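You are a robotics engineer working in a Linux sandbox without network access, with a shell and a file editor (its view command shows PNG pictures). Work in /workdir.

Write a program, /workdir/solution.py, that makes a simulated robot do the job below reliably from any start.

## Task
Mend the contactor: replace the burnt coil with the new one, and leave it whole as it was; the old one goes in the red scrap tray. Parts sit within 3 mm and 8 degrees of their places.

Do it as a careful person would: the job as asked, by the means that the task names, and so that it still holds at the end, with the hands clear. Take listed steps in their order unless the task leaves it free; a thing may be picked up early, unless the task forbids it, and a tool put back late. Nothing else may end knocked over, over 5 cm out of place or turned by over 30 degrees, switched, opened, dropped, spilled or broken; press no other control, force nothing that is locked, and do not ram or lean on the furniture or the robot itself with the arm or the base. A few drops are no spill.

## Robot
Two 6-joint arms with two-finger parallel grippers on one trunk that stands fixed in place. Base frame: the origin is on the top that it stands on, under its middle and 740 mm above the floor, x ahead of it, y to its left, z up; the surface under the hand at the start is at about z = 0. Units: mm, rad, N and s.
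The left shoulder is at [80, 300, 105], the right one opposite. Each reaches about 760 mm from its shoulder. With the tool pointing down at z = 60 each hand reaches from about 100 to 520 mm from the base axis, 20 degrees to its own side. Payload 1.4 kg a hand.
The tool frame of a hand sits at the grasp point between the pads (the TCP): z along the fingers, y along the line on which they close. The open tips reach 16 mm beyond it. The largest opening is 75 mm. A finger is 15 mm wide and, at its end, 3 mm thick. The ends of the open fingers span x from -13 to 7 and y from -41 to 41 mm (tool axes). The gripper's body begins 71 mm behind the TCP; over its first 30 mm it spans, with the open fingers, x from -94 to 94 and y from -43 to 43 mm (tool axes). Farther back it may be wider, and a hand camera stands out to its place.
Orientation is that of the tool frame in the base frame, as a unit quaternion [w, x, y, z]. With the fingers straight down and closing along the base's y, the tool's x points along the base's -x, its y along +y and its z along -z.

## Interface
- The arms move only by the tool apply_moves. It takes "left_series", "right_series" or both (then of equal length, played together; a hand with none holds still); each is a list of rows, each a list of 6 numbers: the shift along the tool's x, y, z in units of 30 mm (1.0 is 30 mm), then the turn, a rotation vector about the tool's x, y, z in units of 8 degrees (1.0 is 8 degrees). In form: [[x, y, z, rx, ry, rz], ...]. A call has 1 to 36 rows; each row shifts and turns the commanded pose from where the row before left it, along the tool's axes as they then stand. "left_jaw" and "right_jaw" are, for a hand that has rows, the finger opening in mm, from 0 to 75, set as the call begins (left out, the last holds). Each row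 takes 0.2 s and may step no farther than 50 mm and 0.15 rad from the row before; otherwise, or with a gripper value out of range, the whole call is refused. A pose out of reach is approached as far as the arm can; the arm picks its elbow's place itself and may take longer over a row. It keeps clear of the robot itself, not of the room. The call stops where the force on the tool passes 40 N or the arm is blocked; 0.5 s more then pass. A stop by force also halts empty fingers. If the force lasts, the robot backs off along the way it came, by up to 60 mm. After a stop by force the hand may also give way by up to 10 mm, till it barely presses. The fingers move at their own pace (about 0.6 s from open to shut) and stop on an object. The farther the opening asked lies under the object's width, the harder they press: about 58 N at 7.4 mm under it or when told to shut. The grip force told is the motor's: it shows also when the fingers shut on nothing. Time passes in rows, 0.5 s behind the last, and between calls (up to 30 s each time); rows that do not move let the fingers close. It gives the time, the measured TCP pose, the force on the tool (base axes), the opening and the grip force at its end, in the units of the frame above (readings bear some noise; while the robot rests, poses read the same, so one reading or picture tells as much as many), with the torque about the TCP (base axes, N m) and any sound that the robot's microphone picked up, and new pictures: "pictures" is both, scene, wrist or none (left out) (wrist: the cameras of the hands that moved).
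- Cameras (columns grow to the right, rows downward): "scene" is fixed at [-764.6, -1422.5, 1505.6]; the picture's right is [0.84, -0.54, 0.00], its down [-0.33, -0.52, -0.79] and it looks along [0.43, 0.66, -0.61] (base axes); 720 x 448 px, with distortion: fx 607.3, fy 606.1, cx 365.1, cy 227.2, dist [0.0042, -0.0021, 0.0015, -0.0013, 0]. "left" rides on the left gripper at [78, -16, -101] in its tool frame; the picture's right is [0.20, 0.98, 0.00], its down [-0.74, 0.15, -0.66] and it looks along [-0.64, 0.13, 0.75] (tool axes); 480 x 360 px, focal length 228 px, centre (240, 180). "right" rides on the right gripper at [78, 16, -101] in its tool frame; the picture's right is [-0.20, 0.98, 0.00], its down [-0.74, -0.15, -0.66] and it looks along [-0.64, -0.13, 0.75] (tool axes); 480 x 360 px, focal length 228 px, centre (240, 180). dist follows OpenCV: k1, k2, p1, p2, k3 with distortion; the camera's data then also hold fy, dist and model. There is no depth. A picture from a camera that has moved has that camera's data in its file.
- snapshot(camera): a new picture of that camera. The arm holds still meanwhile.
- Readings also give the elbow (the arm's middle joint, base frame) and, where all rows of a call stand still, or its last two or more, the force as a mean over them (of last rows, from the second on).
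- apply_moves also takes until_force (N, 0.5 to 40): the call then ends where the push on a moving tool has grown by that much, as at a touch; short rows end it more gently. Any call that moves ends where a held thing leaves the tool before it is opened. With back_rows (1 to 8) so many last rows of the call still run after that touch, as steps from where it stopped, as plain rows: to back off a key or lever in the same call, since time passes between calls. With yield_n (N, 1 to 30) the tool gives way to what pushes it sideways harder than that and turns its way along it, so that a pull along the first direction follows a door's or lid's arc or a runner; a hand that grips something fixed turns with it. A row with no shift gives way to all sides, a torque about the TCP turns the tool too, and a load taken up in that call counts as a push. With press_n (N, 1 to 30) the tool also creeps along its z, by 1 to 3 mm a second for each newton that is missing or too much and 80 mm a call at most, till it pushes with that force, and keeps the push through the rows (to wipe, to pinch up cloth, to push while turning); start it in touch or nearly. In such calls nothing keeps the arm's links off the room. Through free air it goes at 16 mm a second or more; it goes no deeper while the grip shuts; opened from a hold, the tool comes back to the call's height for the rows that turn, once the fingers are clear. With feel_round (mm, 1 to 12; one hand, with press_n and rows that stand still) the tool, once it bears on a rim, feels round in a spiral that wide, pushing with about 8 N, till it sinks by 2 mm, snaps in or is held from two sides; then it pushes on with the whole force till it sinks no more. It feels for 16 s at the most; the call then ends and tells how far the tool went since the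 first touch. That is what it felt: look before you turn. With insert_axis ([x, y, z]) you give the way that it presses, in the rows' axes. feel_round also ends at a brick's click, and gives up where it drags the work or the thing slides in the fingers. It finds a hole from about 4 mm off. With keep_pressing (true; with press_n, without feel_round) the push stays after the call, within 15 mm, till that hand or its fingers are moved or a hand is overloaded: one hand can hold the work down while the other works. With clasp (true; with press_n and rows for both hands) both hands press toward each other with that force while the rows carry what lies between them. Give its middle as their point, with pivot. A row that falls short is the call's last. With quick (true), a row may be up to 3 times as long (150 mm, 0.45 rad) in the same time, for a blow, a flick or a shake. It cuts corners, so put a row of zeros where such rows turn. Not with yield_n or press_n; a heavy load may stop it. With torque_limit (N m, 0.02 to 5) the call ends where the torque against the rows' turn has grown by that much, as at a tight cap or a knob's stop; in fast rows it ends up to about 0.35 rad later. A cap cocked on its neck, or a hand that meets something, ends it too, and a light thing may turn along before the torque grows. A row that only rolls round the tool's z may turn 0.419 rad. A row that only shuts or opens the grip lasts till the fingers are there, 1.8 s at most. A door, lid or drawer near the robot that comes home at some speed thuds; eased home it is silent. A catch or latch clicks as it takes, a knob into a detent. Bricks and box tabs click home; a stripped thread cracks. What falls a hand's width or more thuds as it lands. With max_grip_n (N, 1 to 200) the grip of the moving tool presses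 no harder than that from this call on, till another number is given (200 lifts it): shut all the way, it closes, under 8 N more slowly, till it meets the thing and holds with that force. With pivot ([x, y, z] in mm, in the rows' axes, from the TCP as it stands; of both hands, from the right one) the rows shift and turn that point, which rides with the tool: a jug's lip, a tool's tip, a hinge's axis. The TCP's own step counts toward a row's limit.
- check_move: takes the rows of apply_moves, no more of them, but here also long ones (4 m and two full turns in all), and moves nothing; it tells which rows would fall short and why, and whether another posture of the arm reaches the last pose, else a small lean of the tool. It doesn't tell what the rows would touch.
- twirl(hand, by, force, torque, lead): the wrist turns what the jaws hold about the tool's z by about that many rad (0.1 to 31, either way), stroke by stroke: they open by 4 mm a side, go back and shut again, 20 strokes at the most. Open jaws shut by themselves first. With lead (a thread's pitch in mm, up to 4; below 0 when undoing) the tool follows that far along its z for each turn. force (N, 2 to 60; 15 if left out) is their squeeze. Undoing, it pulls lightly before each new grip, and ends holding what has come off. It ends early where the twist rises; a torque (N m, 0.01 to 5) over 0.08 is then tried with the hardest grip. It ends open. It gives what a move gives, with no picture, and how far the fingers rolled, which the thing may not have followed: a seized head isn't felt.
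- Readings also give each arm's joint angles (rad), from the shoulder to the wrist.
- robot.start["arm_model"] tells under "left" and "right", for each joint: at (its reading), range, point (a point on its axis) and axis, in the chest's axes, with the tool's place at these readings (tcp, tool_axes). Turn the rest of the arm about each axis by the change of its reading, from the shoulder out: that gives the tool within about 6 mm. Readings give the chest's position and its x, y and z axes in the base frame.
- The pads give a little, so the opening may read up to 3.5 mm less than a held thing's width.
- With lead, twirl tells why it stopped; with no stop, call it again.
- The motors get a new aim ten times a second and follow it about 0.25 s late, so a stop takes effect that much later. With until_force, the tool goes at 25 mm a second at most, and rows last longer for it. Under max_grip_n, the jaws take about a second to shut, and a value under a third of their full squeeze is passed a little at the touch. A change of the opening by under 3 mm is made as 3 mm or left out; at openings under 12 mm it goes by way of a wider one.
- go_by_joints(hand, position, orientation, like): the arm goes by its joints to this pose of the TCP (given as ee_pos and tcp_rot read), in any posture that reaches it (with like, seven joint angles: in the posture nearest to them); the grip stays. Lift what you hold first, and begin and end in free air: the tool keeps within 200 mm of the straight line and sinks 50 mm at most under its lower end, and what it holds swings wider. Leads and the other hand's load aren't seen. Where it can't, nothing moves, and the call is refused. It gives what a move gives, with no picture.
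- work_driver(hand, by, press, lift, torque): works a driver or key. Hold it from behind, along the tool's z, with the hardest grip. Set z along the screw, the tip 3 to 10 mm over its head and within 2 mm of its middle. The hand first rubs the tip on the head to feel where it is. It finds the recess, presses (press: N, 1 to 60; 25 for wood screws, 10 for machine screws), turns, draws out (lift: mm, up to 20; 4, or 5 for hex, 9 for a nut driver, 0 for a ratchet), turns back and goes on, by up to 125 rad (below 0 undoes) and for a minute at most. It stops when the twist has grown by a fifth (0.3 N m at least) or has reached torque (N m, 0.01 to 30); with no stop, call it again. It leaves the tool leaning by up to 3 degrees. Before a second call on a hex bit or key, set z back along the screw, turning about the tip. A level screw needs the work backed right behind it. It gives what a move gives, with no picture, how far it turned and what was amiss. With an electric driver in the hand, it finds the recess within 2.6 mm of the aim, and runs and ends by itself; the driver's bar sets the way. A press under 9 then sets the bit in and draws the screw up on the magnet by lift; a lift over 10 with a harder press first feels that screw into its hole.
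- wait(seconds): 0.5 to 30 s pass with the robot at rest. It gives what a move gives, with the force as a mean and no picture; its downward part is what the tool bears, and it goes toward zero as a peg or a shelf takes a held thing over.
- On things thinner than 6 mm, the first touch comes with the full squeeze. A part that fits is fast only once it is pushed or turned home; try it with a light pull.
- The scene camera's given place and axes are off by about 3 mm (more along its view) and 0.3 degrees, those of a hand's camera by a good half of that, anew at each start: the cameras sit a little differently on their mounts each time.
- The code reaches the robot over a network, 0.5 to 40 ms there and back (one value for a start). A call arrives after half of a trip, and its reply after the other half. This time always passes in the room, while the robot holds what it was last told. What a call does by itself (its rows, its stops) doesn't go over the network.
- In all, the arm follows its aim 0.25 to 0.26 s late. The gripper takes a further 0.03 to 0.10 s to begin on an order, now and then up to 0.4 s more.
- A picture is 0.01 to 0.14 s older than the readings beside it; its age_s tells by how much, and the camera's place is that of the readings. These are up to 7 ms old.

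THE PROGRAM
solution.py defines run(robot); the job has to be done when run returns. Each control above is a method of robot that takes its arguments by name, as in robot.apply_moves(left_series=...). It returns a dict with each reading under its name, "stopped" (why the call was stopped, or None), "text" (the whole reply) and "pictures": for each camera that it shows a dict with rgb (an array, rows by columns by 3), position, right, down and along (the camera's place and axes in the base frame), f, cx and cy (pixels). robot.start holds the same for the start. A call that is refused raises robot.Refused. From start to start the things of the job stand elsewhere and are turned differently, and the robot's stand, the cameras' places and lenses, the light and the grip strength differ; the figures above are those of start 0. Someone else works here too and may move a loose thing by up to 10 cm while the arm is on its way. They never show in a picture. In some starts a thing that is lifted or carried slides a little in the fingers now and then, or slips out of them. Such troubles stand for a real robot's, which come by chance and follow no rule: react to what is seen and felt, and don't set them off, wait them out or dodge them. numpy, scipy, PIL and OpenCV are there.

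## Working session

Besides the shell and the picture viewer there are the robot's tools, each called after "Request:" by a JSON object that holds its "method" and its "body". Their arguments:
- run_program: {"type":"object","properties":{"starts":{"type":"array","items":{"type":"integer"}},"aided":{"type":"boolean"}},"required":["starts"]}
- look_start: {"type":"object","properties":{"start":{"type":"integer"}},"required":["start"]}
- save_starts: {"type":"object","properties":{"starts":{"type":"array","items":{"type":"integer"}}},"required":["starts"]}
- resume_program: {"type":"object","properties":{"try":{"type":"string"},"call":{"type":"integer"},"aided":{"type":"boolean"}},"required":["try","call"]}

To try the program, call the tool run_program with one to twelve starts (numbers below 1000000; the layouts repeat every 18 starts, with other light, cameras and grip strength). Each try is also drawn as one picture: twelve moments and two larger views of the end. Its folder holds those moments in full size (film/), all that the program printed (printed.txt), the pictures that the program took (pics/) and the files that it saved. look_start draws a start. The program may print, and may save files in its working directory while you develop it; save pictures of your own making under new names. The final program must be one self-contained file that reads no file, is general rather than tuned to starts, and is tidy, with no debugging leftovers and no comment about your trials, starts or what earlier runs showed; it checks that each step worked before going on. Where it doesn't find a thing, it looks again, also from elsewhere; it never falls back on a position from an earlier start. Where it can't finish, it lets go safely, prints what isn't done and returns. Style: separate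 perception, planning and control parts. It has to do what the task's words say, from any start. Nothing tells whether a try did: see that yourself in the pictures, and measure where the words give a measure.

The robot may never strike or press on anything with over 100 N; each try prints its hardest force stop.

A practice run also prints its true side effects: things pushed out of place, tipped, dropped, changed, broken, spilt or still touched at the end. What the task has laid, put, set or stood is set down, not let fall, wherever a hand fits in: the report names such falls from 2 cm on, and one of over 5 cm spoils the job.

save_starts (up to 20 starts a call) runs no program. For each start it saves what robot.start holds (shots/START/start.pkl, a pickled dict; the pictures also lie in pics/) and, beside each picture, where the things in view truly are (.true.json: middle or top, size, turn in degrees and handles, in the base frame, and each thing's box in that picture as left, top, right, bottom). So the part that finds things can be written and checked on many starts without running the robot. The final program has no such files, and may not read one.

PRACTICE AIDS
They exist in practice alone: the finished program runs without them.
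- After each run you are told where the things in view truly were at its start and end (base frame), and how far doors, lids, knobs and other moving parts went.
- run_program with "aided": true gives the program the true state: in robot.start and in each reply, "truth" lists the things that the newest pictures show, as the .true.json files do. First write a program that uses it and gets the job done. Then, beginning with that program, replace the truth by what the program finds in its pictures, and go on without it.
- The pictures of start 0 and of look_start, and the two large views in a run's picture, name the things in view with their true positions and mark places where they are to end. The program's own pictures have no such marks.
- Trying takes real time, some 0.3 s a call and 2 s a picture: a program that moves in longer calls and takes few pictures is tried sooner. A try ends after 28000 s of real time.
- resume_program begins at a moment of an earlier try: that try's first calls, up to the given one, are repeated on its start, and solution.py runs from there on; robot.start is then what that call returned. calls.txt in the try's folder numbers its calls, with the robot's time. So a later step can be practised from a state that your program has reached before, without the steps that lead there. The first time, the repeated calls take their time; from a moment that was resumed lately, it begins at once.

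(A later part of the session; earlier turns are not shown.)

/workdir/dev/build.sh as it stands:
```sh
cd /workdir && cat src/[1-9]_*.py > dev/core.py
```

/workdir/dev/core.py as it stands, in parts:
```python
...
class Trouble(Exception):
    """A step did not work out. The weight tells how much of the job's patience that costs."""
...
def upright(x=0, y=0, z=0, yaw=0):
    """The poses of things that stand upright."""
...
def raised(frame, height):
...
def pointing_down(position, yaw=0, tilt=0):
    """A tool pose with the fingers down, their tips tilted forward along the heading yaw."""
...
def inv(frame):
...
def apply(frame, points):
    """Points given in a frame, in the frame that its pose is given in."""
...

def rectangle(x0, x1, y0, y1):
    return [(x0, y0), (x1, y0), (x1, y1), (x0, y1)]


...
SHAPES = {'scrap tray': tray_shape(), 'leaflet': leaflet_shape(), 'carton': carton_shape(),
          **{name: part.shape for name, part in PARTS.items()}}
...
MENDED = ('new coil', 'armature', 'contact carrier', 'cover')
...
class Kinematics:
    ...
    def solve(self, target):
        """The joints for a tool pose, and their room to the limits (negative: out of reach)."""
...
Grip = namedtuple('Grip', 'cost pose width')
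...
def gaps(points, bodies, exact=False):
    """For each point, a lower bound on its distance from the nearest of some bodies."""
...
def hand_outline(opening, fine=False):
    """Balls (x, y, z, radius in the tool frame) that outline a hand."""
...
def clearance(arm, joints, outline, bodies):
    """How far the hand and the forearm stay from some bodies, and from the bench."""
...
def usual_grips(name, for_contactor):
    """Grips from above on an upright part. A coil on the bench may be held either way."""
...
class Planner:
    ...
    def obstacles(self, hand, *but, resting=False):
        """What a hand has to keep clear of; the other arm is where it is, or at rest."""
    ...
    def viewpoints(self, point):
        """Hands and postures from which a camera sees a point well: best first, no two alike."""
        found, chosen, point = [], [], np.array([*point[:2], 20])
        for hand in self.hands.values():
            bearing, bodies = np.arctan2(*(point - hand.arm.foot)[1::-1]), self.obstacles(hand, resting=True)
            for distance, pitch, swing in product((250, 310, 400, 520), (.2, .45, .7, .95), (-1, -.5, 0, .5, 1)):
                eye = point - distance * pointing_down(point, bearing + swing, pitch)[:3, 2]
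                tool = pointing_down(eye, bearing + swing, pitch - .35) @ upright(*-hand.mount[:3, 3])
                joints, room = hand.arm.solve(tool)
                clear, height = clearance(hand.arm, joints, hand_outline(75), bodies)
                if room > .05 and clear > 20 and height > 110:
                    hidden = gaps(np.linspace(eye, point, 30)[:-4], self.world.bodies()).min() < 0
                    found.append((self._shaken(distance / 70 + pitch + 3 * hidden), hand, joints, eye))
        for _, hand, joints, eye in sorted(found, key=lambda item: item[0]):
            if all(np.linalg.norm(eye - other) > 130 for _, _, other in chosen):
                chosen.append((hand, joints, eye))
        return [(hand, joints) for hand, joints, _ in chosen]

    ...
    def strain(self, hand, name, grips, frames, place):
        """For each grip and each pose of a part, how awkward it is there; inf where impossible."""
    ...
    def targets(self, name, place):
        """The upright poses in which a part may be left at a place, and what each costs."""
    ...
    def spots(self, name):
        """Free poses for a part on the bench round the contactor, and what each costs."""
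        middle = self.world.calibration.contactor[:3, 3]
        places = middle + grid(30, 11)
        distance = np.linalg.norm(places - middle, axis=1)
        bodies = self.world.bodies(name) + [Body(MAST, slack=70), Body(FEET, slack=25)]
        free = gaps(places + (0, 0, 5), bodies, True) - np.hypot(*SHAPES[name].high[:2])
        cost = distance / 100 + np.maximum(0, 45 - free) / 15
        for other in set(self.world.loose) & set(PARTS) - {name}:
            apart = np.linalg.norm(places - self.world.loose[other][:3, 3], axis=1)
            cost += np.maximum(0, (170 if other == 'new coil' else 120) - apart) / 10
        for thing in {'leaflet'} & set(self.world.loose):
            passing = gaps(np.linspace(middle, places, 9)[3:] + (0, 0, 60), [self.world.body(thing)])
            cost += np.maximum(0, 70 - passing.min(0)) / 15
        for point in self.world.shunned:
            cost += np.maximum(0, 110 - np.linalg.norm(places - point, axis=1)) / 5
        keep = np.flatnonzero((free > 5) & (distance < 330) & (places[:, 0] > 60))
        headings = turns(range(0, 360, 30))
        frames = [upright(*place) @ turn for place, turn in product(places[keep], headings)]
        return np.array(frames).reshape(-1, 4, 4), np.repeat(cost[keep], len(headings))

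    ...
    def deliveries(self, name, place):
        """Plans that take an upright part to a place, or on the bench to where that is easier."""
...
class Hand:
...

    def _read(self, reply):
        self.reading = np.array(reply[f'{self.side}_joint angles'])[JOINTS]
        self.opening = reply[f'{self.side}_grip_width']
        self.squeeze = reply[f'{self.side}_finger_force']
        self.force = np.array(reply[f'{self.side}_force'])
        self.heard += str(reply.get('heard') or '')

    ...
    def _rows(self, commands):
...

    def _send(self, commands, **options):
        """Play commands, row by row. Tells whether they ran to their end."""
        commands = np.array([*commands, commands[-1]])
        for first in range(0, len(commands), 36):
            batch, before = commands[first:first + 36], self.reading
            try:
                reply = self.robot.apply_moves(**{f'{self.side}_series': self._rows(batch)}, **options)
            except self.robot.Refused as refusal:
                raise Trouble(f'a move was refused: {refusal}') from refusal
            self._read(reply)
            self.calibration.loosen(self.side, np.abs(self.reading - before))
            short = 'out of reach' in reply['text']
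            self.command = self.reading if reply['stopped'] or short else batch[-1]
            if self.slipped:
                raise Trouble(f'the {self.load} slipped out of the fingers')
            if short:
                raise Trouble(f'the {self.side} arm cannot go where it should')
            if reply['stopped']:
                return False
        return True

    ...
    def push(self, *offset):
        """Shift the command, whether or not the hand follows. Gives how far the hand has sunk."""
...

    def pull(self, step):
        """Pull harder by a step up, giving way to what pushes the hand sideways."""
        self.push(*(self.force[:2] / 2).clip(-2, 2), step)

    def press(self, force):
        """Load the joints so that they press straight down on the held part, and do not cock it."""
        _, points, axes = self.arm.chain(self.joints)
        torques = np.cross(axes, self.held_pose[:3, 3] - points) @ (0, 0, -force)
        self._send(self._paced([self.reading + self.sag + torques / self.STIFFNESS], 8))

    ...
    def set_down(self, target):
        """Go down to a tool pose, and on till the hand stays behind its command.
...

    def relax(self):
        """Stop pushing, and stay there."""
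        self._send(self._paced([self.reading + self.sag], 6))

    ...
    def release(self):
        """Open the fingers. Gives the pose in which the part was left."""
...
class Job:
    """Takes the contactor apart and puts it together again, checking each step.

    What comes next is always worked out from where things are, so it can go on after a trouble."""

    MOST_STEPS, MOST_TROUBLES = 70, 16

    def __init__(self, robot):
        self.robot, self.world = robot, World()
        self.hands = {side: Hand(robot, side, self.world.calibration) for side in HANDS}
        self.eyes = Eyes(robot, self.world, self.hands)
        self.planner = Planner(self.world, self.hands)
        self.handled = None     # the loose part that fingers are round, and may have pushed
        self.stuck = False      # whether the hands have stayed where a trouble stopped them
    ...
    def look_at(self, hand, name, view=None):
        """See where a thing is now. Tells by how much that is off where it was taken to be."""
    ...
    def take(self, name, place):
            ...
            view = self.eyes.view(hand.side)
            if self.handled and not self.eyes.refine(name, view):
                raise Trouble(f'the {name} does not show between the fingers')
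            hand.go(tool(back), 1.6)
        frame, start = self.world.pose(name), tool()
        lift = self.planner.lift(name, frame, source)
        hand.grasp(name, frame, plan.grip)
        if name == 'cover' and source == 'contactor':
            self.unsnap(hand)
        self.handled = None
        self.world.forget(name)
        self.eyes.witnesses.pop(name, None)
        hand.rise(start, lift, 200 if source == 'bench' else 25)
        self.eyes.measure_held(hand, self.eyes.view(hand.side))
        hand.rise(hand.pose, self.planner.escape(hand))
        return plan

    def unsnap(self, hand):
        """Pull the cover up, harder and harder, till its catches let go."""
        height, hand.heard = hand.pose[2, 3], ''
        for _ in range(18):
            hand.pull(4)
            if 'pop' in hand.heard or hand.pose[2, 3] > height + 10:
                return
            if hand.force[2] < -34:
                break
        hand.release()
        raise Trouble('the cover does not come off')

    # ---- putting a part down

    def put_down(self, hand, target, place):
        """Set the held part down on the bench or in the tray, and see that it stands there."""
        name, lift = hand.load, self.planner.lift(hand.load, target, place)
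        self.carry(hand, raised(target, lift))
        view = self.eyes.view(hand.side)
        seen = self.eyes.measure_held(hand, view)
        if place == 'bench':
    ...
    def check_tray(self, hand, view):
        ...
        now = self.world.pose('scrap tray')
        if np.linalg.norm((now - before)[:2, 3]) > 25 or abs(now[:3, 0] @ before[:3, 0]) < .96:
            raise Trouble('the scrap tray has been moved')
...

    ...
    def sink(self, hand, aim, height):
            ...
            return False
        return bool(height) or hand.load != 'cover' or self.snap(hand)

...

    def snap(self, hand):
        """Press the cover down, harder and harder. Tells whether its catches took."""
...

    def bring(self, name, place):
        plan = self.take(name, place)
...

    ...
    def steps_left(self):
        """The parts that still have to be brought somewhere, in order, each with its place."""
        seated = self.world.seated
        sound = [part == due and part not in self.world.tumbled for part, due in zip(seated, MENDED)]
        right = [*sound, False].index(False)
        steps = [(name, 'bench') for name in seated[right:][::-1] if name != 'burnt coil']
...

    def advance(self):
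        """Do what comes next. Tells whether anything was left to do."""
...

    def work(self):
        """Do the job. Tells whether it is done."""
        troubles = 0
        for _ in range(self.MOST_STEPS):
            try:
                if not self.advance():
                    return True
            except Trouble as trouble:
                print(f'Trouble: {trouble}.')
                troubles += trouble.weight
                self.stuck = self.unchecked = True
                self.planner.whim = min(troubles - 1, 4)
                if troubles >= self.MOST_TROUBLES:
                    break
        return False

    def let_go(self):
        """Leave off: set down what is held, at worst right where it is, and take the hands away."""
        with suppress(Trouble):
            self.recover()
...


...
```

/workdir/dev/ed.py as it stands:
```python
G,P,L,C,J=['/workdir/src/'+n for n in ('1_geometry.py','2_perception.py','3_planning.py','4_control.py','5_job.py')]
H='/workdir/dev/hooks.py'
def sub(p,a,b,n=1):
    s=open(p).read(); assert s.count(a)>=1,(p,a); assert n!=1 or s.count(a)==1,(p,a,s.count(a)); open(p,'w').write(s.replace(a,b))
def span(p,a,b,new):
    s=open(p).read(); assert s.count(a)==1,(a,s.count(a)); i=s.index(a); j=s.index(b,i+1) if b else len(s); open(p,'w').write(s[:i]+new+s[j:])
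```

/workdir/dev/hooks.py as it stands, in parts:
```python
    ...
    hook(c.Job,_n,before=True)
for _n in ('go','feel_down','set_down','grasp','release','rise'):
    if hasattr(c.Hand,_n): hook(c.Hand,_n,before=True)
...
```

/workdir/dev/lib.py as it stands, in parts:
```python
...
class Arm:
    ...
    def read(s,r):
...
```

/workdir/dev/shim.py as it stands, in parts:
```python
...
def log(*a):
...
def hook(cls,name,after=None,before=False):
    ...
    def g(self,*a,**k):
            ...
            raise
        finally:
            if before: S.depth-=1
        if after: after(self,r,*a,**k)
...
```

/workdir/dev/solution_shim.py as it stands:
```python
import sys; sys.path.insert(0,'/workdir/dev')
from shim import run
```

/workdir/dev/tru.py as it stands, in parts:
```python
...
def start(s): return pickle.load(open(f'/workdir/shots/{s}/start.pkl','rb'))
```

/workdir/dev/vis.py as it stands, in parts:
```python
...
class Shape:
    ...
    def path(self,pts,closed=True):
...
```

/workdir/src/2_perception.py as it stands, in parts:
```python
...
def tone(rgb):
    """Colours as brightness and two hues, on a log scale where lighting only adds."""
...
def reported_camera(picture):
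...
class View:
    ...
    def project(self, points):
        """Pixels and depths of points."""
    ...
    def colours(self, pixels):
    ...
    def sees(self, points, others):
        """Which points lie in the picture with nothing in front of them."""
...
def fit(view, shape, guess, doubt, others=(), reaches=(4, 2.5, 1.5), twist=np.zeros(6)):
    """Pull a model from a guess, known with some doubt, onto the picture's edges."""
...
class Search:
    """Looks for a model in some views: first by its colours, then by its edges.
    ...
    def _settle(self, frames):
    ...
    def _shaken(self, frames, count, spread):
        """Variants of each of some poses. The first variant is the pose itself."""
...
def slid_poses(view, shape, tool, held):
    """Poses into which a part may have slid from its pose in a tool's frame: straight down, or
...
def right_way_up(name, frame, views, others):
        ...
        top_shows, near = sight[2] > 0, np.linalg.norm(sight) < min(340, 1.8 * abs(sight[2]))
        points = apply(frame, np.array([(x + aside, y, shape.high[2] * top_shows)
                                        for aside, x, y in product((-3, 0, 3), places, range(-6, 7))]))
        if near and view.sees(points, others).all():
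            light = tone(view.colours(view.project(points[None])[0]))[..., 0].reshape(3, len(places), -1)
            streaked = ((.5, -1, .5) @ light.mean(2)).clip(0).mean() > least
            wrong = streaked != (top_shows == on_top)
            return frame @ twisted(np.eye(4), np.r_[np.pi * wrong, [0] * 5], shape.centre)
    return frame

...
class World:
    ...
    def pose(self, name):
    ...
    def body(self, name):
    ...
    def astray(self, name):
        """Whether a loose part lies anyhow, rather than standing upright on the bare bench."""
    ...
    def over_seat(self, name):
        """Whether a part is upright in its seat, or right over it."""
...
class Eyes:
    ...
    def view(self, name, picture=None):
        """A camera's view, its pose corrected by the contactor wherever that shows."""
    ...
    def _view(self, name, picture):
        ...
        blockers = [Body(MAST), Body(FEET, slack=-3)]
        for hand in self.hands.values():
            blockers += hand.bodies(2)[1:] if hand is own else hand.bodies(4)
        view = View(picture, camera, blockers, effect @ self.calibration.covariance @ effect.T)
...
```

```bash
cd /workdir/dev; cat > t.py <<'E'
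from ed import *
sub(J,"MOST_STEPS, MOST_TROUBLES = 70, 16","MOST_STEPS, MOST_TROUBLES = 150, 16")
span(J,"    def work(self):","    def let_go(",'''    def work(self):
        """Work till the job is done, or troubles keep it from getting further. Tells which."""
        troubles, fewest = 0, np.inf
        for _ in range(self.MOST_STEPS):
            if len(self.steps_left()) < fewest:
                troubles, fewest = 0, len(self.steps_left())
            if troubles >= self.MOST_TROUBLES:
                break
            self.planner.whim = np.clip(troubles - 1, 0, 4)
            try:
                if not self.advance():
                    return True
            except Trouble as trouble:
                print(f'Trouble: {trouble}.')
                troubles += trouble.weight
                self.stuck = self.unchecked = True
        return False

''')
E
python t.py; sh build.sh; cat > unused.py <<'E'
import ast,re,collections
s=open('/workdir/dev/core.py').read(); t=ast.parse(s)
words=collections.Counter()
for n in ast.walk(t):
    if isinstance(n,ast.Name) and isinstance(n.ctx,ast.Load): words[n.id]+=1
    if isinstance(n,ast.Attribute) and isinstance(n.ctx,ast.Load): words[n.attr]+=1
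for n in ast.walk(t):
    if isinstance(n,(ast.FunctionDef,ast.ClassDef)) and not words[n.name] and not n.name.startswith('__'): print('def',n.name)
    if isinstance(n,ast.Attribute) and isinstance(n.ctx,ast.Store) and not words[n.attr]: print('attr',n.attr)
    if isinstance(n,ast.Name) and isinstance(n.ctx,ast.Store) and not words[n.id] and n.id!='_': print('name',n.id)
    if isinstance(n,(ast.Import,ast.ImportFrom)):
        for a in n.names:
            if not words[a.asname or a.name]: print('import',a.name)
    if isinstance(n,ast.FunctionDef):
        used={m.id for m in ast.walk(n) if isinstance(m,ast.Name) and isinstance(m.ctx,ast.Load)}
        for a in n.args.args+n.args.kwonlyargs:
            if a.arg not in used: print('arg',n.name,a.arg)
        for m in ast.walk(n):
            if isinstance(m,ast.Name) and isinstance(m.ctx,ast.Store) and m.id not in used and m.id!='_': print('local',n.name,m.id)
E
python unused.py; awk 'length>100{print FILENAME":"FNR": "$0}' ../src/*.py | sed 's/..\/src\///'
```

```text
def run
arg unsnap self
arg snap self
1_geometry.py:118:     """Whether two poses have the same side up, for a thing that looks the same turned half round."""
1_geometry.py:254:         """How far it can be leaned from a stance about an axis, and still drop back, but not far."""
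1_geometry.py:378:         ('y', 58, (0, 0, 45)), ('y', 58, (-25, 0, 36)), ('y', 58, (25, 0, 36)), ('x', 44, (0, 0, 80)))),
1_geometry.py:383:         ('y', 20, (0, 0, 15)), ('x', 58, (0, 0, 17)), ('x', 58, (0, 0, 3)), ('z', 23, (0, 0, 11.5)))),
2_perception.py:434:         x, y, yaw = spread * self.random.normal(size=(3, count, 1)) * (np.arange(count) > 0)[:, None]
2_perception.py:436:         places = upright(middles[0] + self.step * x, middles[1] + self.step * y, 0, self.swing * yaw)
2_perception.py:445:             apart, agree = np.linalg.norm(middles - middles[best], axis=1), (axes * axes[best]).sum(1)
2_perception.py:492:             unmoved = np.linalg.norm((frame - known)[:2, 3]) < 13 and abs(frame[:3, 0] @ known[:3, 0]) > .97
2_perception.py:552:                                         for aside, x, y in product((-3, 0, 3), places, range(-6, 7))]))
2_perception.py:554:             light = tone(view.colours(view.project(points[None])[0]))[..., 0].reshape(3, len(places), -1)
2_perception.py:650:         """Note a loose thing's pose. A part looks the same turned half round: the nearer way counts."""
2_perception.py:769:         search, known = Search(views, SHAPES[name], self.world.bodies(name)), self.world.loose.get(name)
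2_perception.py:824:         """Correct the pose of a part that has only just been seen. Tells whether it is still there."""
2_perception.py:844:         """Whether a view into the seated cover's window misses the contact carrier's orange stem."""
2_perception.py:860:             slides += [fit(view, shape, frame, loose, others) for frame in slid_poses(view, shape, tool, hand.load_pose)]
3_planning.py:85:         toll = (1 + (np.maximum(0, 32 - clear) / 9) ** 2 + (np.maximum(0, cruise - height) / 12) ** 2
3_planning.py:95:         if (clear >= wanted - 2).all() and not (laden and height.max() > height[[0, -1]].max() + 35):
3_planning.py:132:                       for way, tilt, depth in product((0, 180), range(0, 360, 6), range(-18, 19, 3))])
3_planning.py:138:         levers = np.linalg.norm(apply(inv(tools), shape.mass_centre[None])[:, 0] - (2, 0, 8), axis=1)
3_planning.py:146:     """What it costs if the hand slants much, or has little room on its way down to a part at a pose."""
3_planning.py:176:     """For each stance of a part, grips that bring it nearer to upright, with all the cost to come."""
3_planning.py:209:         return .8 * np.exp(-((np.reshape(tries, (-1, 1, 3)) - offsets)[..., :2] / 1.15) ** 4).prod(2)
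3_planning.py:254:             bearing, bodies = np.arctan2(*(point - hand.arm.foot)[1::-1]), self.obstacles(hand, resting=True)
3_planning.py:255:             for distance, pitch, swing in product((250, 310, 400, 520), (.2, .45, .7, .95), (-1, -.5, 0, .5, 1)):
3_planning.py:257:                 tool = pointing_down(eye, bearing + swing, pitch - .35) @ upright(*-hand.mount[:3, 3])
3_planning.py:262:                     found.append((self._shaken(distance / 70 + pitch + 3 * hidden), hand, joints, eye))
3_planning.py:354:             passing = gaps(np.linspace(middle, places, 9)[3:] + (0, 0, 60), [self.world.body(thing)])
3_planning.py:377:                 total = pickup.cost + costs + self.strain(pickup.hand, name, [pickup.grip], frames, place)[0]
3_planning.py:390:             (frames, costs), grips = self.targets(name, place), usual_grips(name, place == 'contactor')
3_planning.py:422:         plans = self.deliveries(name, place) if world.over_seat(name) or not world.astray(name) else []
3_planning.py:438:         grips = [Grip(3 * back, inv(hand.load_pose) @ upright(z=-back), hand.load_width) for back in (0, 6, 12)]
4_control.py:20:         self.mount = inv(self.arm.tool(self.reading)) @ reported_camera(robot.start['pictures'][side])
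4_control.py:21:         self.command, self.friction, self.sag = self.reading.copy(), self.FRICTION.copy(), np.zeros(6)
4_control.py:23:         self.load_pose = self.gripped_at = None   # in the tool frame: now, and at its last firm hold
4_control.py:84:                 reply = self.robot.apply_moves(**{f'{self.side}_series': self._rows(batch)}, **options)
4_control.py:103:         return 'would fall short' not in self.robot.check_move(**{f'{self.side}_series': rows})['text']
4_control.py:117:         error = (path[-1] - self.reading).clip(-.01, .01) * (np.abs(leads[-1]) > .95) * (turned > .003)
4_control.py:149:             cost = np.sum((effects @ step - error) ** 2) + np.sum((self.LANDING * effects * used) ** 2)
4_control.py:170:         for back in np.linspace(start, height, int(np.ceil(max(0, height - start) / stride)) + 1)[1:]:
5_job.py:120:         """The best plan for a part that the robot can follow, and the tool pose that it begins at."""
5_job.py:146:             if self.look_at(hand, name) < (9 if astray else 20) and self.world.astray(name) == astray:
5_job.py:210:         if not hand.set_down(raised(tool, 3)) or hand.pose[2, 3] > tool[2, 3] + (10 if seen else 28):
5_job.py:362:         sound = [part == due and part not in self.world.tumbled for part, due in zip(seated, MENDED)]
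5_job.py:436:         print('Done: the new coil is in, the contactor is whole, the burnt coil is in the scrap tray.')
```

```bash
cd /workdir/dev; cat > t.py <<'E'
from ed import *
sub(G,'"""Whether two poses have the same side up, for a thing that looks the same turned half round."""','"""Whether two poses have the same side up, for a thing that is alike turned half round."""')
sub(G,'"""How far it can be leaned from a stance about an axis, and still drop back, but not far."""','"""How far it can be leaned from a stance about an axis, and still drop back gently."""')
sub(G,"""        ('y', 58, (0, 0, 45)), ('y', 58, (-25, 0, 36)), ('y', 58, (25, 0, 36)), ('x', 44, (0, 0, 80)))),""","""        ('y', 58, (0, 0, 45)), ('y', 58, (-25, 0, 36)), ('y', 58, (25, 0, 36)),
        ('x', 44, (0, 0, 80)))),""")
sub(G,"""        ('y', 20, (0, 0, 15)), ('x', 58, (0, 0, 17)), ('x', 58, (0, 0, 3)), ('z', 23, (0, 0, 11.5)))),""","""        ('y', 20, (0, 0, 15)), ('x', 58, (0, 0, 17)), ('x', 58, (0, 0, 3)),
        ('z', 23, (0, 0, 11.5)))),""")
sub(P,"""        x, y, yaw = spread * self.random.normal(size=(3, count, 1)) * (np.arange(count) > 0)[:, None]
        middles = apply(frames, self.shape.centre[None])[:, 0].T
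        places = upright(middles[0] + self.step * x, middles[1] + self.step * y, 0, self.swing * yaw)
        return self._settle((places @ upright(*-middles[:2]) @ frames).reshape(-1, 4, 4))
""","""        shakes = spread * self.random.normal(size=(3, count, 1)) * (np.arange(count) > 0)[:, None]
        middles = apply(frames, self.shape.centre[None]).T[:2]
        places = upright(*middles + self.step * shakes[:2], 0, self.swing * shakes[2])
        return self._settle((places @ upright(*-middles) @ frames).reshape(-1, 4, 4))
""")
sub(P,"""            apart, agree = np.linalg.norm(middles - middles[best], axis=1), (axes * axes[best]).sum(1)
""","""            apart = np.linalg.norm(middles - middles[best], axis=1)
            agree = (axes * axes[best]).sum(1)
""")
sub(P,"""            unmoved = np.linalg.norm((frame - known)[:2, 3]) < 13 and abs(frame[:3, 0] @ known[:3, 0]) > .97
            return sighting.merit + .4 + .5 * unmoved
""","""            return sighting.merit + .4 + .5 * in_place(known, frame, 13)
""")
sub(G,"def rectangle(",'''def in_place(first, second, distance):
    """Whether two poses are over one spot, within a distance, and lengthwise the same way."""
    return (np.linalg.norm((first - second)[:2, 3]) < distance
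            and abs(first[:3, 0] @ second[:3, 0]) > .97)


def rectangle(''')
sub(J,"if np.linalg.norm((now - before)[:2, 3]) > 25 or abs(now[:3, 0] @ before[:3, 0]) < .96:","if not in_place(before, now, 25):")
sub(P,"""        points = apply(frame, np.array([(x + aside, y, shape.high[2] * top_shows)
                                        for aside, x, y in product((-3, 0, 3), places, range(-6, 7))]))
        if near and view.sees(points, others).all():
            light = tone(view.colours(view.project(points[None])[0]))[..., 0].reshape(3, len(places), -1)
            streaked = ((.5, -1, .5) @ light.mean(2)).clip(0).mean() > least
""","""        points = apply(frame, np.array([
            (x + aside, y, shape.high[2] * top_shows)
            for aside, x, y in product((-3, 0, 3), places, range(-6, 7))]))
        if near and view.sees(points, others).all():
            light = tone(view.colours(view.project(points[None])[0]))[..., 0]
            darker = (.5, -1, .5) @ light.reshape(3, len(places), -1).mean(2)
            streaked = darker.clip(0).mean() > least
""")
sub(P,'''"""Note a loose thing's pose. A part looks the same turned half round: the nearer way counts."""''','''"""Note a loose thing's pose. A part is alike turned half round: the nearer way counts."""''')
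sub(P,"""        search, known = Search(views, SHAPES[name], self.world.bodies(name)), self.world.loose.get(name)
""","""        search = Search(views, SHAPES[name], self.world.bodies(name))
        known = self.world.loose.get(name)
""")
sub(P,'"""Correct the pose of a part that has only just been seen. Tells whether it is still there."""','"""Correct the pose of a part that has just been seen. Tells whether it is still there."""')
sub(P,'''"""Whether a view into the seated cover's window misses the contact carrier's orange stem."""''','''"""Whether a view into the seated cover's window misses the carrier's orange stem."""''')
sub(P,"""            slides += [fit(view, shape, frame, loose, others) for frame in slid_poses(view, shape, tool, hand.load_pose)]
""","""            slides += [fit(view, shape, frame, loose, others)
                       for frame in slid_poses(view, shape, tool, hand.load_pose)]
""")
sub(L,"""        toll = (1 + (np.maximum(0, 32 - clear) / 9) ** 2 + (np.maximum(0, cruise - height) / 12) ** 2
                + laden * (height / 70) ** 2)
""","""        toll = (1 + (np.maximum(0, 32 - clear) / 9) ** 2
                + (np.maximum(0, cruise - height) / 12) ** 2 + laden * (height / 70) ** 2)
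""")
sub(L,"""        if (clear >= wanted - 2).all() and not (laden and height.max() > height[[0, -1]].max() + 35):
""","""        too_high = laden and height.max() > height[[0, -1]].max() + 35
        if (clear >= wanted - 2).all() and not too_high:
""")
sub(L,"""                      for way, tilt, depth in product((0, 180), range(0, 360, 6), range(-18, 19, 3))])
""","""                      for way, tilt in product((0, 180), range(0, 360, 6))
                      for depth in range(-18, 19, 3)])
""")
sub(L,"""        levers = np.linalg.norm(apply(inv(tools), shape.mass_centre[None])[:, 0] - (2, 0, 8), axis=1)
""","""        masses = apply(inv(tools), shape.mass_centre[None])[:, 0]
        levers = np.linalg.norm(masses - (2, 0, 8), axis=1)
""")
sub(L,'"""What it costs if the hand slants much, or has little room on its way down to a part at a pose."""','"""What it costs if the hand slants much, or has little room on its way down to a part."""')
sub(L,'"""For each stance of a part, grips that bring it nearer to upright, with all the cost to come."""','"""For each stance of a part, grips that bring it nearer to upright, with all cost to come."""')
sub(L,"""        return .8 * np.exp(-((np.reshape(tries, (-1, 1, 3)) - offsets)[..., :2] / 1.15) ** 4).prod(2)
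""","""        errors = (np.reshape(tries, (-1, 1, 3)) - offsets)[..., :2]
        return .8 * np.exp(-(errors / 1.15) ** 4).prod(2)
""")
span(L,"        for hand in self.hands.values():\n            bearing, bodies","        for _, hand, joints, eye in sorted",'''        spots = list(product((250, 310, 400, 520), (.2, .45, .7, .95), (-1, -.5, 0, .5, 1)))
        for hand in self.hands.values():
            bearing = np.arctan2(*(point - hand.arm.foot)[1::-1])
            bodies, lens = self.obstacles(hand, resting=True), hand.mount[:3, 3]
            for distance, pitch, swing in spots:
                eye = point - distance * pointing_down(point, bearing + swing, pitch)[:3, 2]
                tool = pointing_down(eye, bearing + swing, pitch - .35) @ upright(*-lens)
                joints, room = hand.arm.solve(tool)
                clear, height = clearance(hand.arm, joints, hand_outline(75), bodies)
                if room > .05 and clear > 20 and height > 110:
                    hidden = gaps(np.linspace(eye, point, 30)[:-4], self.world.bodies()).min() < 0
                    cost = self._shaken(distance / 70 + pitch + 3 * hidden)
                    found.append((cost, hand, joints, eye))
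''')
sub(L,"""        for thing in {'leaflet'} & set(self.world.loose):
            passing = gaps(np.linspace(middle, places, 9)[3:] + (0, 0, 60), [self.world.body(thing)])
            cost += np.maximum(0, 70 - passing.min(0)) / 15
""","""        if 'leaflet' in self.world.loose:
            ways = np.linspace(middle, places, 9)[3:] + (0, 0, 60)
            cost += np.maximum(0, 70 - gaps(ways, [self.world.body('leaflet')]).min(0)) / 15
""")
sub(L,"""                total = pickup.cost + costs + self.strain(pickup.hand, name, [pickup.grip], frames, place)[0]
""","""                strain = self.strain(pickup.hand, name, [pickup.grip], frames, place)[0]
                total = pickup.cost + costs + strain
""")
sub(L,"""            (frames, costs), grips = self.targets(name, place), usual_grips(name, place == 'contactor')
""","""            frames, costs = self.targets(name, place)
            grips = usual_grips(name, place == 'contactor')
""")
sub(L,"""        plans = self.deliveries(name, place) if world.over_seat(name) or not world.astray(name) else []
""","""        stands = world.over_seat(name) or not world.astray(name)
        plans = self.deliveries(name, place) if stands else []
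""")
sub(L,"""        grips = [Grip(3 * back, inv(hand.load_pose) @ upright(z=-back), hand.load_width) for back in (0, 6, 12)]
""","""        grips = [Grip(3 * back, inv(hand.load_pose) @ upright(z=-back), hand.load_width)
                 for back in (0, 6, 12)]
""")
span(C,"        self.mount = inv(","    def _read(",'''        camera = reported_camera(robot.start['pictures'][side])
        self.mount = inv(self.arm.tool(self.reading)) @ camera
        self.command = self.reading
        self.friction, self.sag = self.FRICTION, np.zeros(6)   # both are learnt from each move
        self.load, self.load_width = None, 0
        self.load_pose = self.gripped_at = None   # in the tool frame: now, and when last held firm

''')
sub(C,"    def _send(self, commands, **options):\n","    def _send(self, commands, **options):\n")
sub(C,"""            batch, before = commands[first:first + 36], self.reading
            try:
                reply = self.robot.apply_moves(**{f'{self.side}_series': self._rows(batch)}, **options)
""","""            batch, before = commands[first:first + 36], self.reading
            series = {f'{self.side}_series': self._rows(batch)}
            try:
                reply = self.robot.apply_moves(**series, **options)
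""")
sub(C,"""        return 'would fall short' not in self.robot.check_move(**{f'{self.side}_series': rows})['text']
""","""        reply = self.robot.check_move(**{f'{self.side}_series': rows})
        return 'would fall short' not in reply['text']
""")
sub(C,"""        error = (path[-1] - self.reading).clip(-.01, .01) * (np.abs(leads[-1]) > .95) * (turned > .003)
""","""        telling = (np.abs(leads[-1]) > .95) & (turned > .003)
        error = (path[-1] - self.reading).clip(-.01, .01) * telling
""")
sub(C,"""            cost = np.sum((effects @ step - error) ** 2) + np.sum((self.LANDING * effects * used) ** 2)
            choices.append((cost, step))
""","""            left, spread = effects @ step - error, self.LANDING * effects * used
            choices.append((np.sum(left ** 2) + np.sum(spread ** 2), step))
""")
sub(C,"""        for back in np.linspace(start, height, int(np.ceil(max(0, height - start) / stride)) + 1)[1:]:
""","""        strides = int(np.ceil(max(0, height - start) / stride))
        for back in np.linspace(start, height, strides + 1)[1:]:
""")
# the cover's catches belong to control
span(C,"    def pull(self","    def press(","")
sub(C,"    def relax(self):",'''    def unsnap(self):
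        """Pull the held part up harder and harder, giving way to the sides, till it comes off."""
        height, self.heard = self.pose[2, 3], ''
        for _ in range(18):
            self.push(*(self.force[:2] / 2).clip(-2, 2), 4)
            if 'pop' in self.heard or self.pose[2, 3] > height + 10:
                return
            if self.force[2] < -34:
                break
        name = self.load
        self.release()
        raise Trouble(f'the {name} does not come off')

    def snap(self):
        """Press the held part down harder and harder. Tells whether its catches took."""
        for force in range(12, 33, 4):
            self.press(force)
            if 'snap' in self.heard or 'click' in self.heard:
                return True
        return False

    def relax(self):''')
span(J,"    def unsnap(","    # ---- putting a part down","")
span(J,"    def snap(","    def bring(","")
sub(J,"self.unsnap(hand)","hand.unsnap()")
sub(J,"self.snap(hand)","hand.snap()")
sub(H,"('go','feel_down','set_down','grasp','release','rise')","('go','feel_down','set_down','grasp','release','rise','snap','unsnap')")
sub(J,'"""The best plan for a part that the robot can follow, and the tool pose that it begins at."""','"""The best plan for a part that the robot can follow, and its first tool pose."""')
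sub(J,"""            if self.look_at(hand, name) < (9 if astray else 20) and self.world.astray(name) == astray:
""","""            shift = self.look_at(hand, name)
            if shift < (9 if astray else 20) and self.world.astray(name) == astray:
""")
sub(J,"""        if not hand.set_down(raised(tool, 3)) or hand.pose[2, 3] > tool[2, 3] + (10 if seen else 28):
""","""        rests = hand.set_down(raised(tool, 3))
        if not rests or hand.pose[2, 3] > tool[2, 3] + (10 if seen else 28):
""")
sub(J,"""        seated = self.world.seated
        sound = [part == due and part not in self.world.tumbled for part, due in zip(seated, MENDED)]
""","""        seated, doubtful = self.world.seated, self.world.tumbled
        sound = [part == due and part not in doubtful for part, due in zip(seated, MENDED)]
""")
sub(J,"'Done: the new coil is in, the contactor is whole, the burnt coil is in the scrap tray.'","'Done: the contactor is whole with its new coil, the burnt one is in the scrap tray.'")
sub(J,"""            except Trouble as trouble:
                print(f'Trouble: {trouble}.')
                troubles += trouble.weight
""","""            except Exception as trouble:   # whatever stops a step, the hands must not stay in it
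                print(f'{type(trouble).__name__}: {trouble}.')
                troubles += getattr(trouble, 'weight', 4)
""")
sub('/workdir/dev/shim.py',"""            raise
        finally:""","""            raise
        except Exception as e:
            if not getattr(e,'logged',0): log('CRASH',traceback.format_exc()); e.logged=1
            raise
        finally:""")
E
python t.py; sh build.sh; python unused.py; awk 'length>100{print FILENAME":"FNR": "$0}' ../src/*.py; export OMP_NUM_THREADS=1 OPENBLAS_NUM_THREADS=1; python dry.py 4 11 & python trayck.py '028_start7[24]'; wait; cp shim.py /tmp/; cp solution_shim.py ../solution.py; ls drops*
```

```text
def run
028_start72 145  | True [ 2.  4. -5.] yaw 0 | True [ 2.  4. -5.] yaw 0
4 coL c11 +26 l363 (373,198) | carrR c5 +0 l201 (313,-252) | rmatR c9 +20 l282 (133,108) | nt cR c2 +20 l300 | ew cR c2 +20 l202 | rmatR c2 +20 l282 | carrR c1 +20 l210 | coL c7 +29 l402 9s
028_start74 112  | True [ 2. -0. -8.] yaw 1 | True [ 2. -0. -8.] yaw 1
11 coR c14 +25 l422 (76,-504) | carrR c11 +1 l195 (166,-54) | rmatR c11 +20 l220 (286,-354) | nt cR c6 +20 l305 | ew cR c7 +20 l275 | rmatR c6 +20 l212 | carrR c7 +1 l195 | coR c9 +18 l427 8s
[ 18. 281.] [ 29. 427.] 16
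028_start74 118  | True [ 1.  2. -8.] yaw -0 | True [-2.  2. -8.] yaw -0
028_start74 124  | True [ 2.  1. -8.] yaw 0 | True [ 2.  1. -8.] yaw 0
drops_off.json
```

Request:
{"method": "run_program", "body": {"starts": [88,89,90,91,92,93,94,95,96,97,98,101], "aided": true}}

```text
start 88: the program ran to its end; ended at 525 s after 259 calls; force stops 0; side effects: none; picture: runs/032_start88/film.png
truly, at the start (base frame, mm): new coil middle [161.0, 55.0, 15.0], turned -120.0 degrees; contact carrier middle [200.0, -100.0, 91.0], turned -90.0 degrees; contactor cover middle [200.0, -100.0, 70.0], turned -90.0 degrees; red scrap tray top [220.0, -370.0, 3.0], turned -90.0 degrees; red scrap tray middle [220.0, -370.0, 20.0], turned -90.0 degrees; contactor leaflet middle [461.0, -54.0, 133.0], turned -93.0 degrees; parts box middle [520.0, -570.0, 25.0], turned -96.0 degrees; duct cover middle [820.0, 250.0, 123.0], turned 90.0 degrees
truly, at the end (base frame, mm): new coil middle [199.0, -100.0, 46.0], turned 90.0 degrees; steel armature middle [199.0, -100.0, 67.0], turned -90.0 degrees; contact carrier middle [199.0, -100.0, 91.0], turned -90.0 degrees; contactor cover middle [200.0, -100.0, 70.0], turned -90.0 degrees; burnt coil middle [219.0, -372.0, 18.0], turned -180.0 degrees; red scrap tray top [220.0, -370.0, 3.0], turned -90.0 degrees; red scrap tray middle [220.0, -370.0, 20.0], turned -90.0 degrees; parts box middle [520.0, -570.0, 25.0], turned -96.0 degrees; contactor leaflet middle [461.0, -54.0, 133.0], turned -93.0 degrees
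Done: the contactor is whole with its new coil, the burnt one is in the scrap tray.
calls 259 time 525 cpu 158

start 89: the program ran to its end; ended at 580 s after 283 calls; force stops 0; side effects: none; picture: runs/032_start89/film.png
truly, at the start (base frame, mm): new coil middle [109.0, 67.0, 15.0], turned 179.0 degrees; contactor cover middle [212.0, -71.0, 70.0], turned -45.0 degrees; red scrap tray top [417.0, -247.0, 3.0], turned -45.0 degrees; red scrap tray middle [417.0, -247.0, 20.0], turned -45.0 degrees; spray bottle middle [516.0, 375.0, 255.0], turned 135.0 degrees; contactor leaflet middle [448.0, 49.0, 133.0], turned -46.0 degrees; spray bottle trigger middle [542.0, 349.0, 345.0], turned to -0.0 degrees (shut 0.0, open 20.0); duct cover middle [403.0, 615.0, 123.0], turned 135.0 degrees; parts box middle [771.0, -177.0, 25.0], turned -51.0 degrees
truly, at the end (base frame, mm): new coil middle [212.0, -71.0, 46.0], turned 135.0 degrees; contact carrier middle [212.0, -70.0, 91.0], turned -45.0 degrees; contactor cover middle [212.0, -71.0, 70.0], turned -45.0 degrees; burnt coil middle [424.0, -243.0, 18.0], turned -135.0 degrees; red scrap tray top [417.0, -247.0, 3.0], turned -45.0 degrees; red scrap tray middle [417.0, -247.0, 20.0], turned -45.0 degrees; spray bottle middle [516.0, 375.0, 255.0], turned 135.0 degrees; spray bottle trigger middle [542.0, 349.0, 345.0], turned to -0.0 degrees (shut 0.0, open 20.0)
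truly, parts that move: spray bottle trigger turns from 0 (shut) to 20 (open) degrees: -0 at the start, -0 to -0 on the way, -0 at the end
Trouble: the new coil slipped out of the fingers.
Done: the contactor is whole with its new coil, the burnt one is in the scrap tray.
calls 283 time 580 cpu 194

start 90: the program ran to its end; ended at 783 s after 360 calls; force stops 0; side effects: none; picture: runs/032_start90/film.png
truly, at the start (base frame, mm): new coil middle [80.0, 145.0, 15.0], turned 36.0 degrees; contact carrier middle [300.0, 50.0, 91.0], turned -90.0 degrees; contactor cover middle [300.0, 50.0, 70.0], turned -90.0 degrees; red scrap tray top [320.0, -220.0, 3.0], turned -90.0 degrees; red scrap tray middle [320.0, -220.0, 20.0], turned -90.0 degrees; contactor leaflet middle [512.0, -45.0, 133.0], turned -89.0 degrees; parts box middle [620.0, -420.0, 25.0], turned -96.0 degrees
truly, at the end (base frame, mm): contact carrier middle [300.0, 50.0, 91.0], turned -90.0 degrees; contactor cover middle [300.0, 50.0, 70.0], turned -90.0 degrees; burnt coil middle [320.0, -224.0, 18.0], turned 2.0 degrees; red scrap tray top [320.0, -222.0, 3.0], turned -89.0 degrees; red scrap tray middle [320.0, -222.0, 20.0], turned -89.0 degrees
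Trouble: the cover slipped out of the fingers.
Trouble: the armature slipped out of the fingers.
Done: the contactor is whole with its new coil, the burnt one is in the scrap tray.
calls 360 time 783 cpu 272

start 91: the program ran to its end; ended at 911 s after 545 calls; force stops 0; side effects: none; picture: runs/032_start91/film.png
truly, at the start (base frame, mm): new coil middle [299.0, 238.0, 15.0], turned -8.0 degrees; contact carrier middle [300.0, 50.0, 91.0], turned -90.0 degrees; contactor cover middle [300.0, 50.0, 70.0], turned -90.0 degrees; red scrap tray top [320.0, -220.0, 3.0], turned -90.0 degrees; red scrap tray middle [320.0, -220.0, 20.0], turned -90.0 degrees; contactor leaflet middle [544.0, 97.0, 133.0], turned -91.0 degrees; parts box middle [620.0, -420.0, 25.0], turned -96.0 degrees
truly, at the end (base frame, mm): contact carrier middle [299.0, 50.0, 91.0], turned -90.0 degrees; contactor cover middle [300.0, 50.0, 70.0], turned -90.0 degrees; burnt coil middle [320.0, -220.0, 18.0], turned 0.0 degrees; red scrap tray top [320.0, -220.0, 3.0], turned -90.0 degrees; red scrap tray middle [320.0, -220.0, 20.0], turned -90.0 degrees; parts box middle [620.0, -420.0, 25.0], turned -96.0 degrees
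Trouble: the contact carrier does not go into its seat.
Done: the contactor is whole with its new coil, the burnt one is in the scrap tray.
calls 545 time 911 cpu 268

start 92: the program ran to its end; ended at 695 s after 349 calls; force stops 0; side effects: none; picture: runs/032_start92/film.png
truly, at the start (base frame, mm): new coil middle [165.0, 163.0, 15.0], turned 65.0 degrees; contactor cover middle [350.0, 100.0, 70.0], turned -90.0 degrees; red scrap tray top [370.0, -170.0, 3.0], turned -90.0 degrees; red scrap tray middle [370.0, -170.0, 20.0], turned -90.0 degrees; contactor leaflet middle [580.0, 220.0, 133.0], turned -96.0 degrees; parts box middle [670.0, -370.0, 25.0], turned -96.0 degrees
truly, at the end (base frame, mm): new coil middle [165.0, 163.0, 15.0], turned 65.0 degrees; steel armature middle [203.0, -77.0, 12.0], turned -151.0 degrees; contact carrier middle [325.0, 397.0, 20.0], turned -60.0 degrees; contactor cover middle [311.0, 319.0, 44.0], turned -92.0 degrees; burnt coil middle [382.0, -167.0, 18.0], turned -157.0 degrees; red scrap tray top [379.0, -149.0, 3.0], turned -92.0 degrees; red scrap tray middle [379.0, -149.0, 20.0], turned -92.0 degrees; contactor leaflet middle [580.0, 220.0, 133.0], turned -96.0 degrees
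Trouble: the scrap tray has been moved.
Trouble: the scrap tray has been moved.
Trouble: the burnt coil did not come to rest on the scrap tray.
Trouble: the burnt coil did not come to rest on the scrap tray.
Trouble: the burnt coil did not come to rest on the scrap tray.
Trouble: the burnt coil did not come to rest on the scrap tray.
Trouble: the burnt coil did not come to rest on the scrap tray.
Trouble: the burnt coil did not come to rest on the scrap tray.
Trouble: the burnt coil did not come to rest on the scrap tray.
Trouble: the burnt coil did not come to rest on the scrap tray.
Trouble: the burnt coil did not come to rest on the scrap tray.
Trouble: the burnt coil did not come to rest on the scrap tray.
Trouble: the burnt coil did not come to rest on the scrap tray.
Trouble: the burnt coil did not come to rest on the scrap tray.
Trouble: the burnt coil did not come to rest on the scrap tray.
Trouble: the burnt coil did not come to rest on the scrap tray.
Not done: burnt coil to the scrap tray; new coil to the contactor; armature to the contactor; contact carrier to the contactor; cover to the contactor
calls 349 time 695 cpu 216

start 93: the program ran to its end; ended at 519 s after 269 calls; force stops 0; side effects: none; picture: runs/032_start93/film.png
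truly, at the start (base frame, mm): new coil middle [231.0, 180.0, 15.0], turned -43.0 degrees; contactor cover middle [300.0, 50.0, 70.0], turned -90.0 degrees; red scrap tray top [320.0, -220.0, 3.0], turned -90.0 degrees; red scrap tray middle [320.0, -220.0, 20.0], turned -90.0 degrees; parts box middle [620.0, -420.0, 25.0], turned -96.0 degrees; contactor leaflet middle [535.0, -32.0, 133.0], turned -86.0 degrees
truly, at the end (base frame, mm): contact carrier middle [300.0, 50.0, 91.0], turned -90.0 degrees; contactor cover middle [300.0, 50.0, 70.0], turned -90.0 degrees; burnt coil middle [322.0, -220.0, 18.0], turned 0.0 degrees; red scrap tray top [320.0, -220.0, 3.0], turned -90.0 degrees; red scrap tray middle [320.0, -220.0, 20.0], turned -90.0 degrees; parts box middle [620.0, -420.0, 25.0], turned -96.0 degrees
Done: the contactor is whole with its new coil, the burnt one is in the scrap tray.
calls 269 time 519 cpu 150

start 94: the program ran to its end; ended at 532 s after 276 calls; force stops 0; side effects: none; picture: runs/032_start94/film.png
truly, at the start (base frame, mm): new coil middle [272.0, 71.0, 15.0], turned 152.0 degrees; contactor cover middle [250.0, -100.0, 70.0], turned -90.0 degrees; red scrap tray top [270.0, -370.0, 3.0], turned -90.0 degrees; red scrap tray middle [270.0, -370.0, 20.0], turned -90.0 degrees; contactor leaflet middle [497.0, -126.0, 133.0], turned -89.0 degrees; parts box middle [570.0, -570.0, 25.0], turned -96.0 degrees
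truly, at the end (base frame, mm): contact carrier middle [249.0, -99.0, 91.0], turned -90.0 degrees; contactor cover middle [250.0, -100.0, 70.0], turned -90.0 degrees; burnt coil middle [269.0, -371.0, 18.0], turned 180.0 degrees; red scrap tray top [270.0, -370.0, 3.0], turned -90.0 degrees; red scrap tray middle [270.0, -370.0, 20.0], turned -90.0 degrees; contactor leaflet middle [497.0, -126.0, 133.0], turned -89.0 degrees; parts box middle [570.0, -570.0, 25.0], turned -96.0 degrees
Done: the contactor is whole with its new coil, the burnt one is in the scrap tray.
calls 276 time 532 cpu 157

start 95: the program ran to its end; ended at 526 s after 269 calls; force stops 0; side effects: none; picture: runs/032_start95/film.png
truly, at the start (base frame, mm): new coil middle [231.0, -16.0, 15.0], turned 168.0 degrees; contact carrier middle [300.0, -150.0, 91.0], turned -90.0 degrees; contactor cover middle [300.0, -150.0, 70.0], turned -90.0 degrees; red scrap tray top [320.0, -420.0, 3.0], turned -90.0 degrees; red scrap tray middle [320.0, -420.0, 20.0], turned -90.0 degrees; contactor leaflet middle [529.0, -67.0, 133.0], turned -84.0 degrees; parts box middle [620.0, -620.0, 25.0], turned -96.0 degrees
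truly, at the end (base frame, mm): new coil middle [300.0, -150.0, 46.0], turned 91.0 degrees; contact carrier middle [300.0, -150.0, 91.0], turned -90.0 degrees; contactor cover middle [300.0, -150.0, 70.0], turned -90.0 degrees; burnt coil middle [318.0, -422.0, 18.0], turned 179.0 degrees; red scrap tray top [320.0, -420.0, 3.0], turned -90.0 degrees; red scrap tray middle [320.0, -420.0, 20.0], turned -90.0 degrees
Trouble: the scrap tray has been moved.
Done: the contactor is whole with its new coil, the burnt one is in the scrap tray.
calls 269 time 526 cpu 171

start 96: the program ran to its end; ended at 508 s after 259 calls; force stops 0; side effects: none; picture: runs/032_start96/film.png
truly, at the start (base frame, mm): new coil middle [230.0, 217.0, 15.0], turned -135.0 degrees; contact carrier middle [300.0, 50.0, 91.0], turned -90.0 degrees; contactor cover middle [300.0, 50.0, 70.0], turned -90.0 degrees; red scrap tray middle [320.0, -220.0, 20.0], turned -90.0 degrees; parts box middle [620.0, -420.0, 25.0], turned -96.0 degrees; contactor leaflet middle [543.0, 8.0, 133.0], turned -84.0 degrees
truly, at the end (base frame, mm): contact carrier middle [301.0, 51.0, 91.0], turned -90.0 degrees; contactor cover middle [300.0, 50.0, 70.0], turned -90.0 degrees; burnt coil middle [320.0, -222.0, 18.0], turned 1.0 degrees; red scrap tray top [320.0, -220.0, 3.0], turned -90.0 degrees; red scrap tray middle [320.0, -220.0, 20.0], turned -90.0 degrees; parts box middle [620.0, -420.0, 25.0], turned -96.0 degrees
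Done: the contactor is whole with its new coil, the burnt one is in the scrap tray.
calls 259 time 508 cpu 151

start 97: the program ran to its end; ended at 832 s after 403 calls; force stops 0; side effects: none; picture: runs/032_start97/film.png
truly, at the start (base frame, mm): new coil middle [20.0, 88.0, 15.0], turned -23.0 degrees; contact carrier middle [200.0, -50.0, 91.0], turned -90.0 degrees; contactor cover middle [200.0, -50.0, 70.0], turned -90.0 degrees; red scrap tray top [220.0, -320.0, 3.0], turned -90.0 degrees; red scrap tray middle [220.0, -320.0, 20.0], turned -90.0 degrees; contactor leaflet middle [461.0, -98.0, 133.0], turned -93.0 degrees; parts box middle [520.0, -520.0, 25.0], turned -96.0 degrees; spray bottle middle [730.0, 50.0, 255.0], turned 90.0 degrees
truly, at the end (base frame, mm): contact carrier middle [200.0, -50.0, 91.0], turned -90.0 degrees; contactor cover middle [200.0, -50.0, 70.0], turned -90.0 degrees; burnt coil middle [244.0, -322.0, 26.0], turned -7.0 degrees; red scrap tray top [220.0, -320.0, 3.0], turned -90.0 degrees; red scrap tray middle [220.0, -320.0, 20.0], turned -90.0 degrees; parts box middle [520.0, -520.0, 25.0], turned -96.0 degrees; contactor leaflet middle [461.0, -98.0, 133.0], turned -93.0 degrees
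Trouble: the burnt coil slipped out of the fingers.
Trouble: the armature slipped out of the fingers.
Trouble: the left arm does not reach there.
Done: the contactor is whole with its new coil, the burnt one is in the scrap tray.
calls 403 time 832 cpu 283

start 98: the program ran to its end; ended at 499 s after 258 calls; force stops 0; side effects: none; picture: runs/032_start98/film.png
truly, at the start (base frame, mm): new coil middle [114.0, -54.0, 15.0], turned 103.0 degrees; contactor cover middle [247.0, -106.0, 70.0], turned -45.0 degrees; red scrap tray top [453.0, -283.0, 3.0], turned -45.0 degrees; red scrap tray middle [453.0, -283.0, 20.0], turned -45.0 degrees; spray bottle middle [552.0, 339.0, 255.0], turned 135.0 degrees; contactor leaflet middle [467.0, 36.0, 133.0], turned -43.0 degrees; duct cover middle [438.0, 580.0, 123.0], turned 135.0 degrees; spray bottle trigger middle [577.0, 313.0, 345.0], turned to -0.0 degrees (shut 0.0, open 20.0); parts box middle [806.0, -212.0, 25.0], turned -51.0 degrees
truly, at the end (base frame, mm): new coil middle [248.0, -107.0, 46.0], turned 135.0 degrees; contactor cover middle [247.0, -106.0, 70.0], turned -45.0 degrees; burnt coil middle [452.0, -282.0, 18.0], turned -135.0 degrees; red scrap tray top [453.0, -283.0, 3.0], turned -45.0 degrees; red scrap tray middle [453.0, -283.0, 20.0], turned -45.0 degrees; spray bottle middle [552.0, 339.0, 255.0], turned 135.0 degrees; spray bottle trigger middle [577.0, 313.0, 345.0], turned to -0.0 degrees (shut 0.0, open 20.0)
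truly, parts that move: spray bottle trigger turns from 0 (shut) to 20 (open) degrees: -0 at the start, -0 to -0 on the way, -0 at the end
Done: the contactor is whole with its new coil, the burnt one is in the scrap tray.
calls 258 time 499 cpu 159

start 101: the program ran to its end; ended at 608 s after 303 calls; force stops 0; side effects: none; picture: runs/032_start101/film.png
truly, at the start (base frame, mm): new coil middle [302.0, 33.0, 15.0], turned 118.0 degrees; contactor cover middle [200.0, -200.0, 70.0], turned -90.0 degrees; red scrap tray top [220.0, -470.0, 3.0], turned -90.0 degrees; contactor leaflet middle [455.0, -173.0, 133.0], turned -91.0 degrees; red scrap tray middle [220.0, -470.0, 20.0], turned -90.0 degrees; parts box middle [520.0, -670.0, 25.0], turned -96.0 degrees; duct cover middle [820.0, 150.0, 123.0], turned 90.0 degrees
truly, at the end (base frame, mm): new coil middle [200.0, -200.0, 46.0], turned 90.0 degrees; steel armature middle [201.0, -200.0, 67.0], turned -90.0 degrees; contact carrier middle [200.0, -200.0, 91.0], turned -90.0 degrees; contactor cover middle [200.0, -200.0, 70.0], turned -90.0 degrees; burnt coil middle [220.0, -472.0, 18.0], turned -178.0 degrees; red scrap tray top [220.0, -471.0, 3.0], turned -90.0 degrees; red scrap tray middle [220.0, -471.0, 20.0], turned -90.0 degrees; contactor leaflet middle [455.0, -173.0, 133.0], turned -91.0 degrees; parts box middle [520.0, -670.0, 25.0], turned -96.0 degrees
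Trouble: the cover did not come to rest on the bench.
Trouble: the burnt coil slipped out of the fingers.
Done: the contactor is whole with its new coil, the burnt one is in the scrap tray.
calls 303 time 608 cpu 201
```

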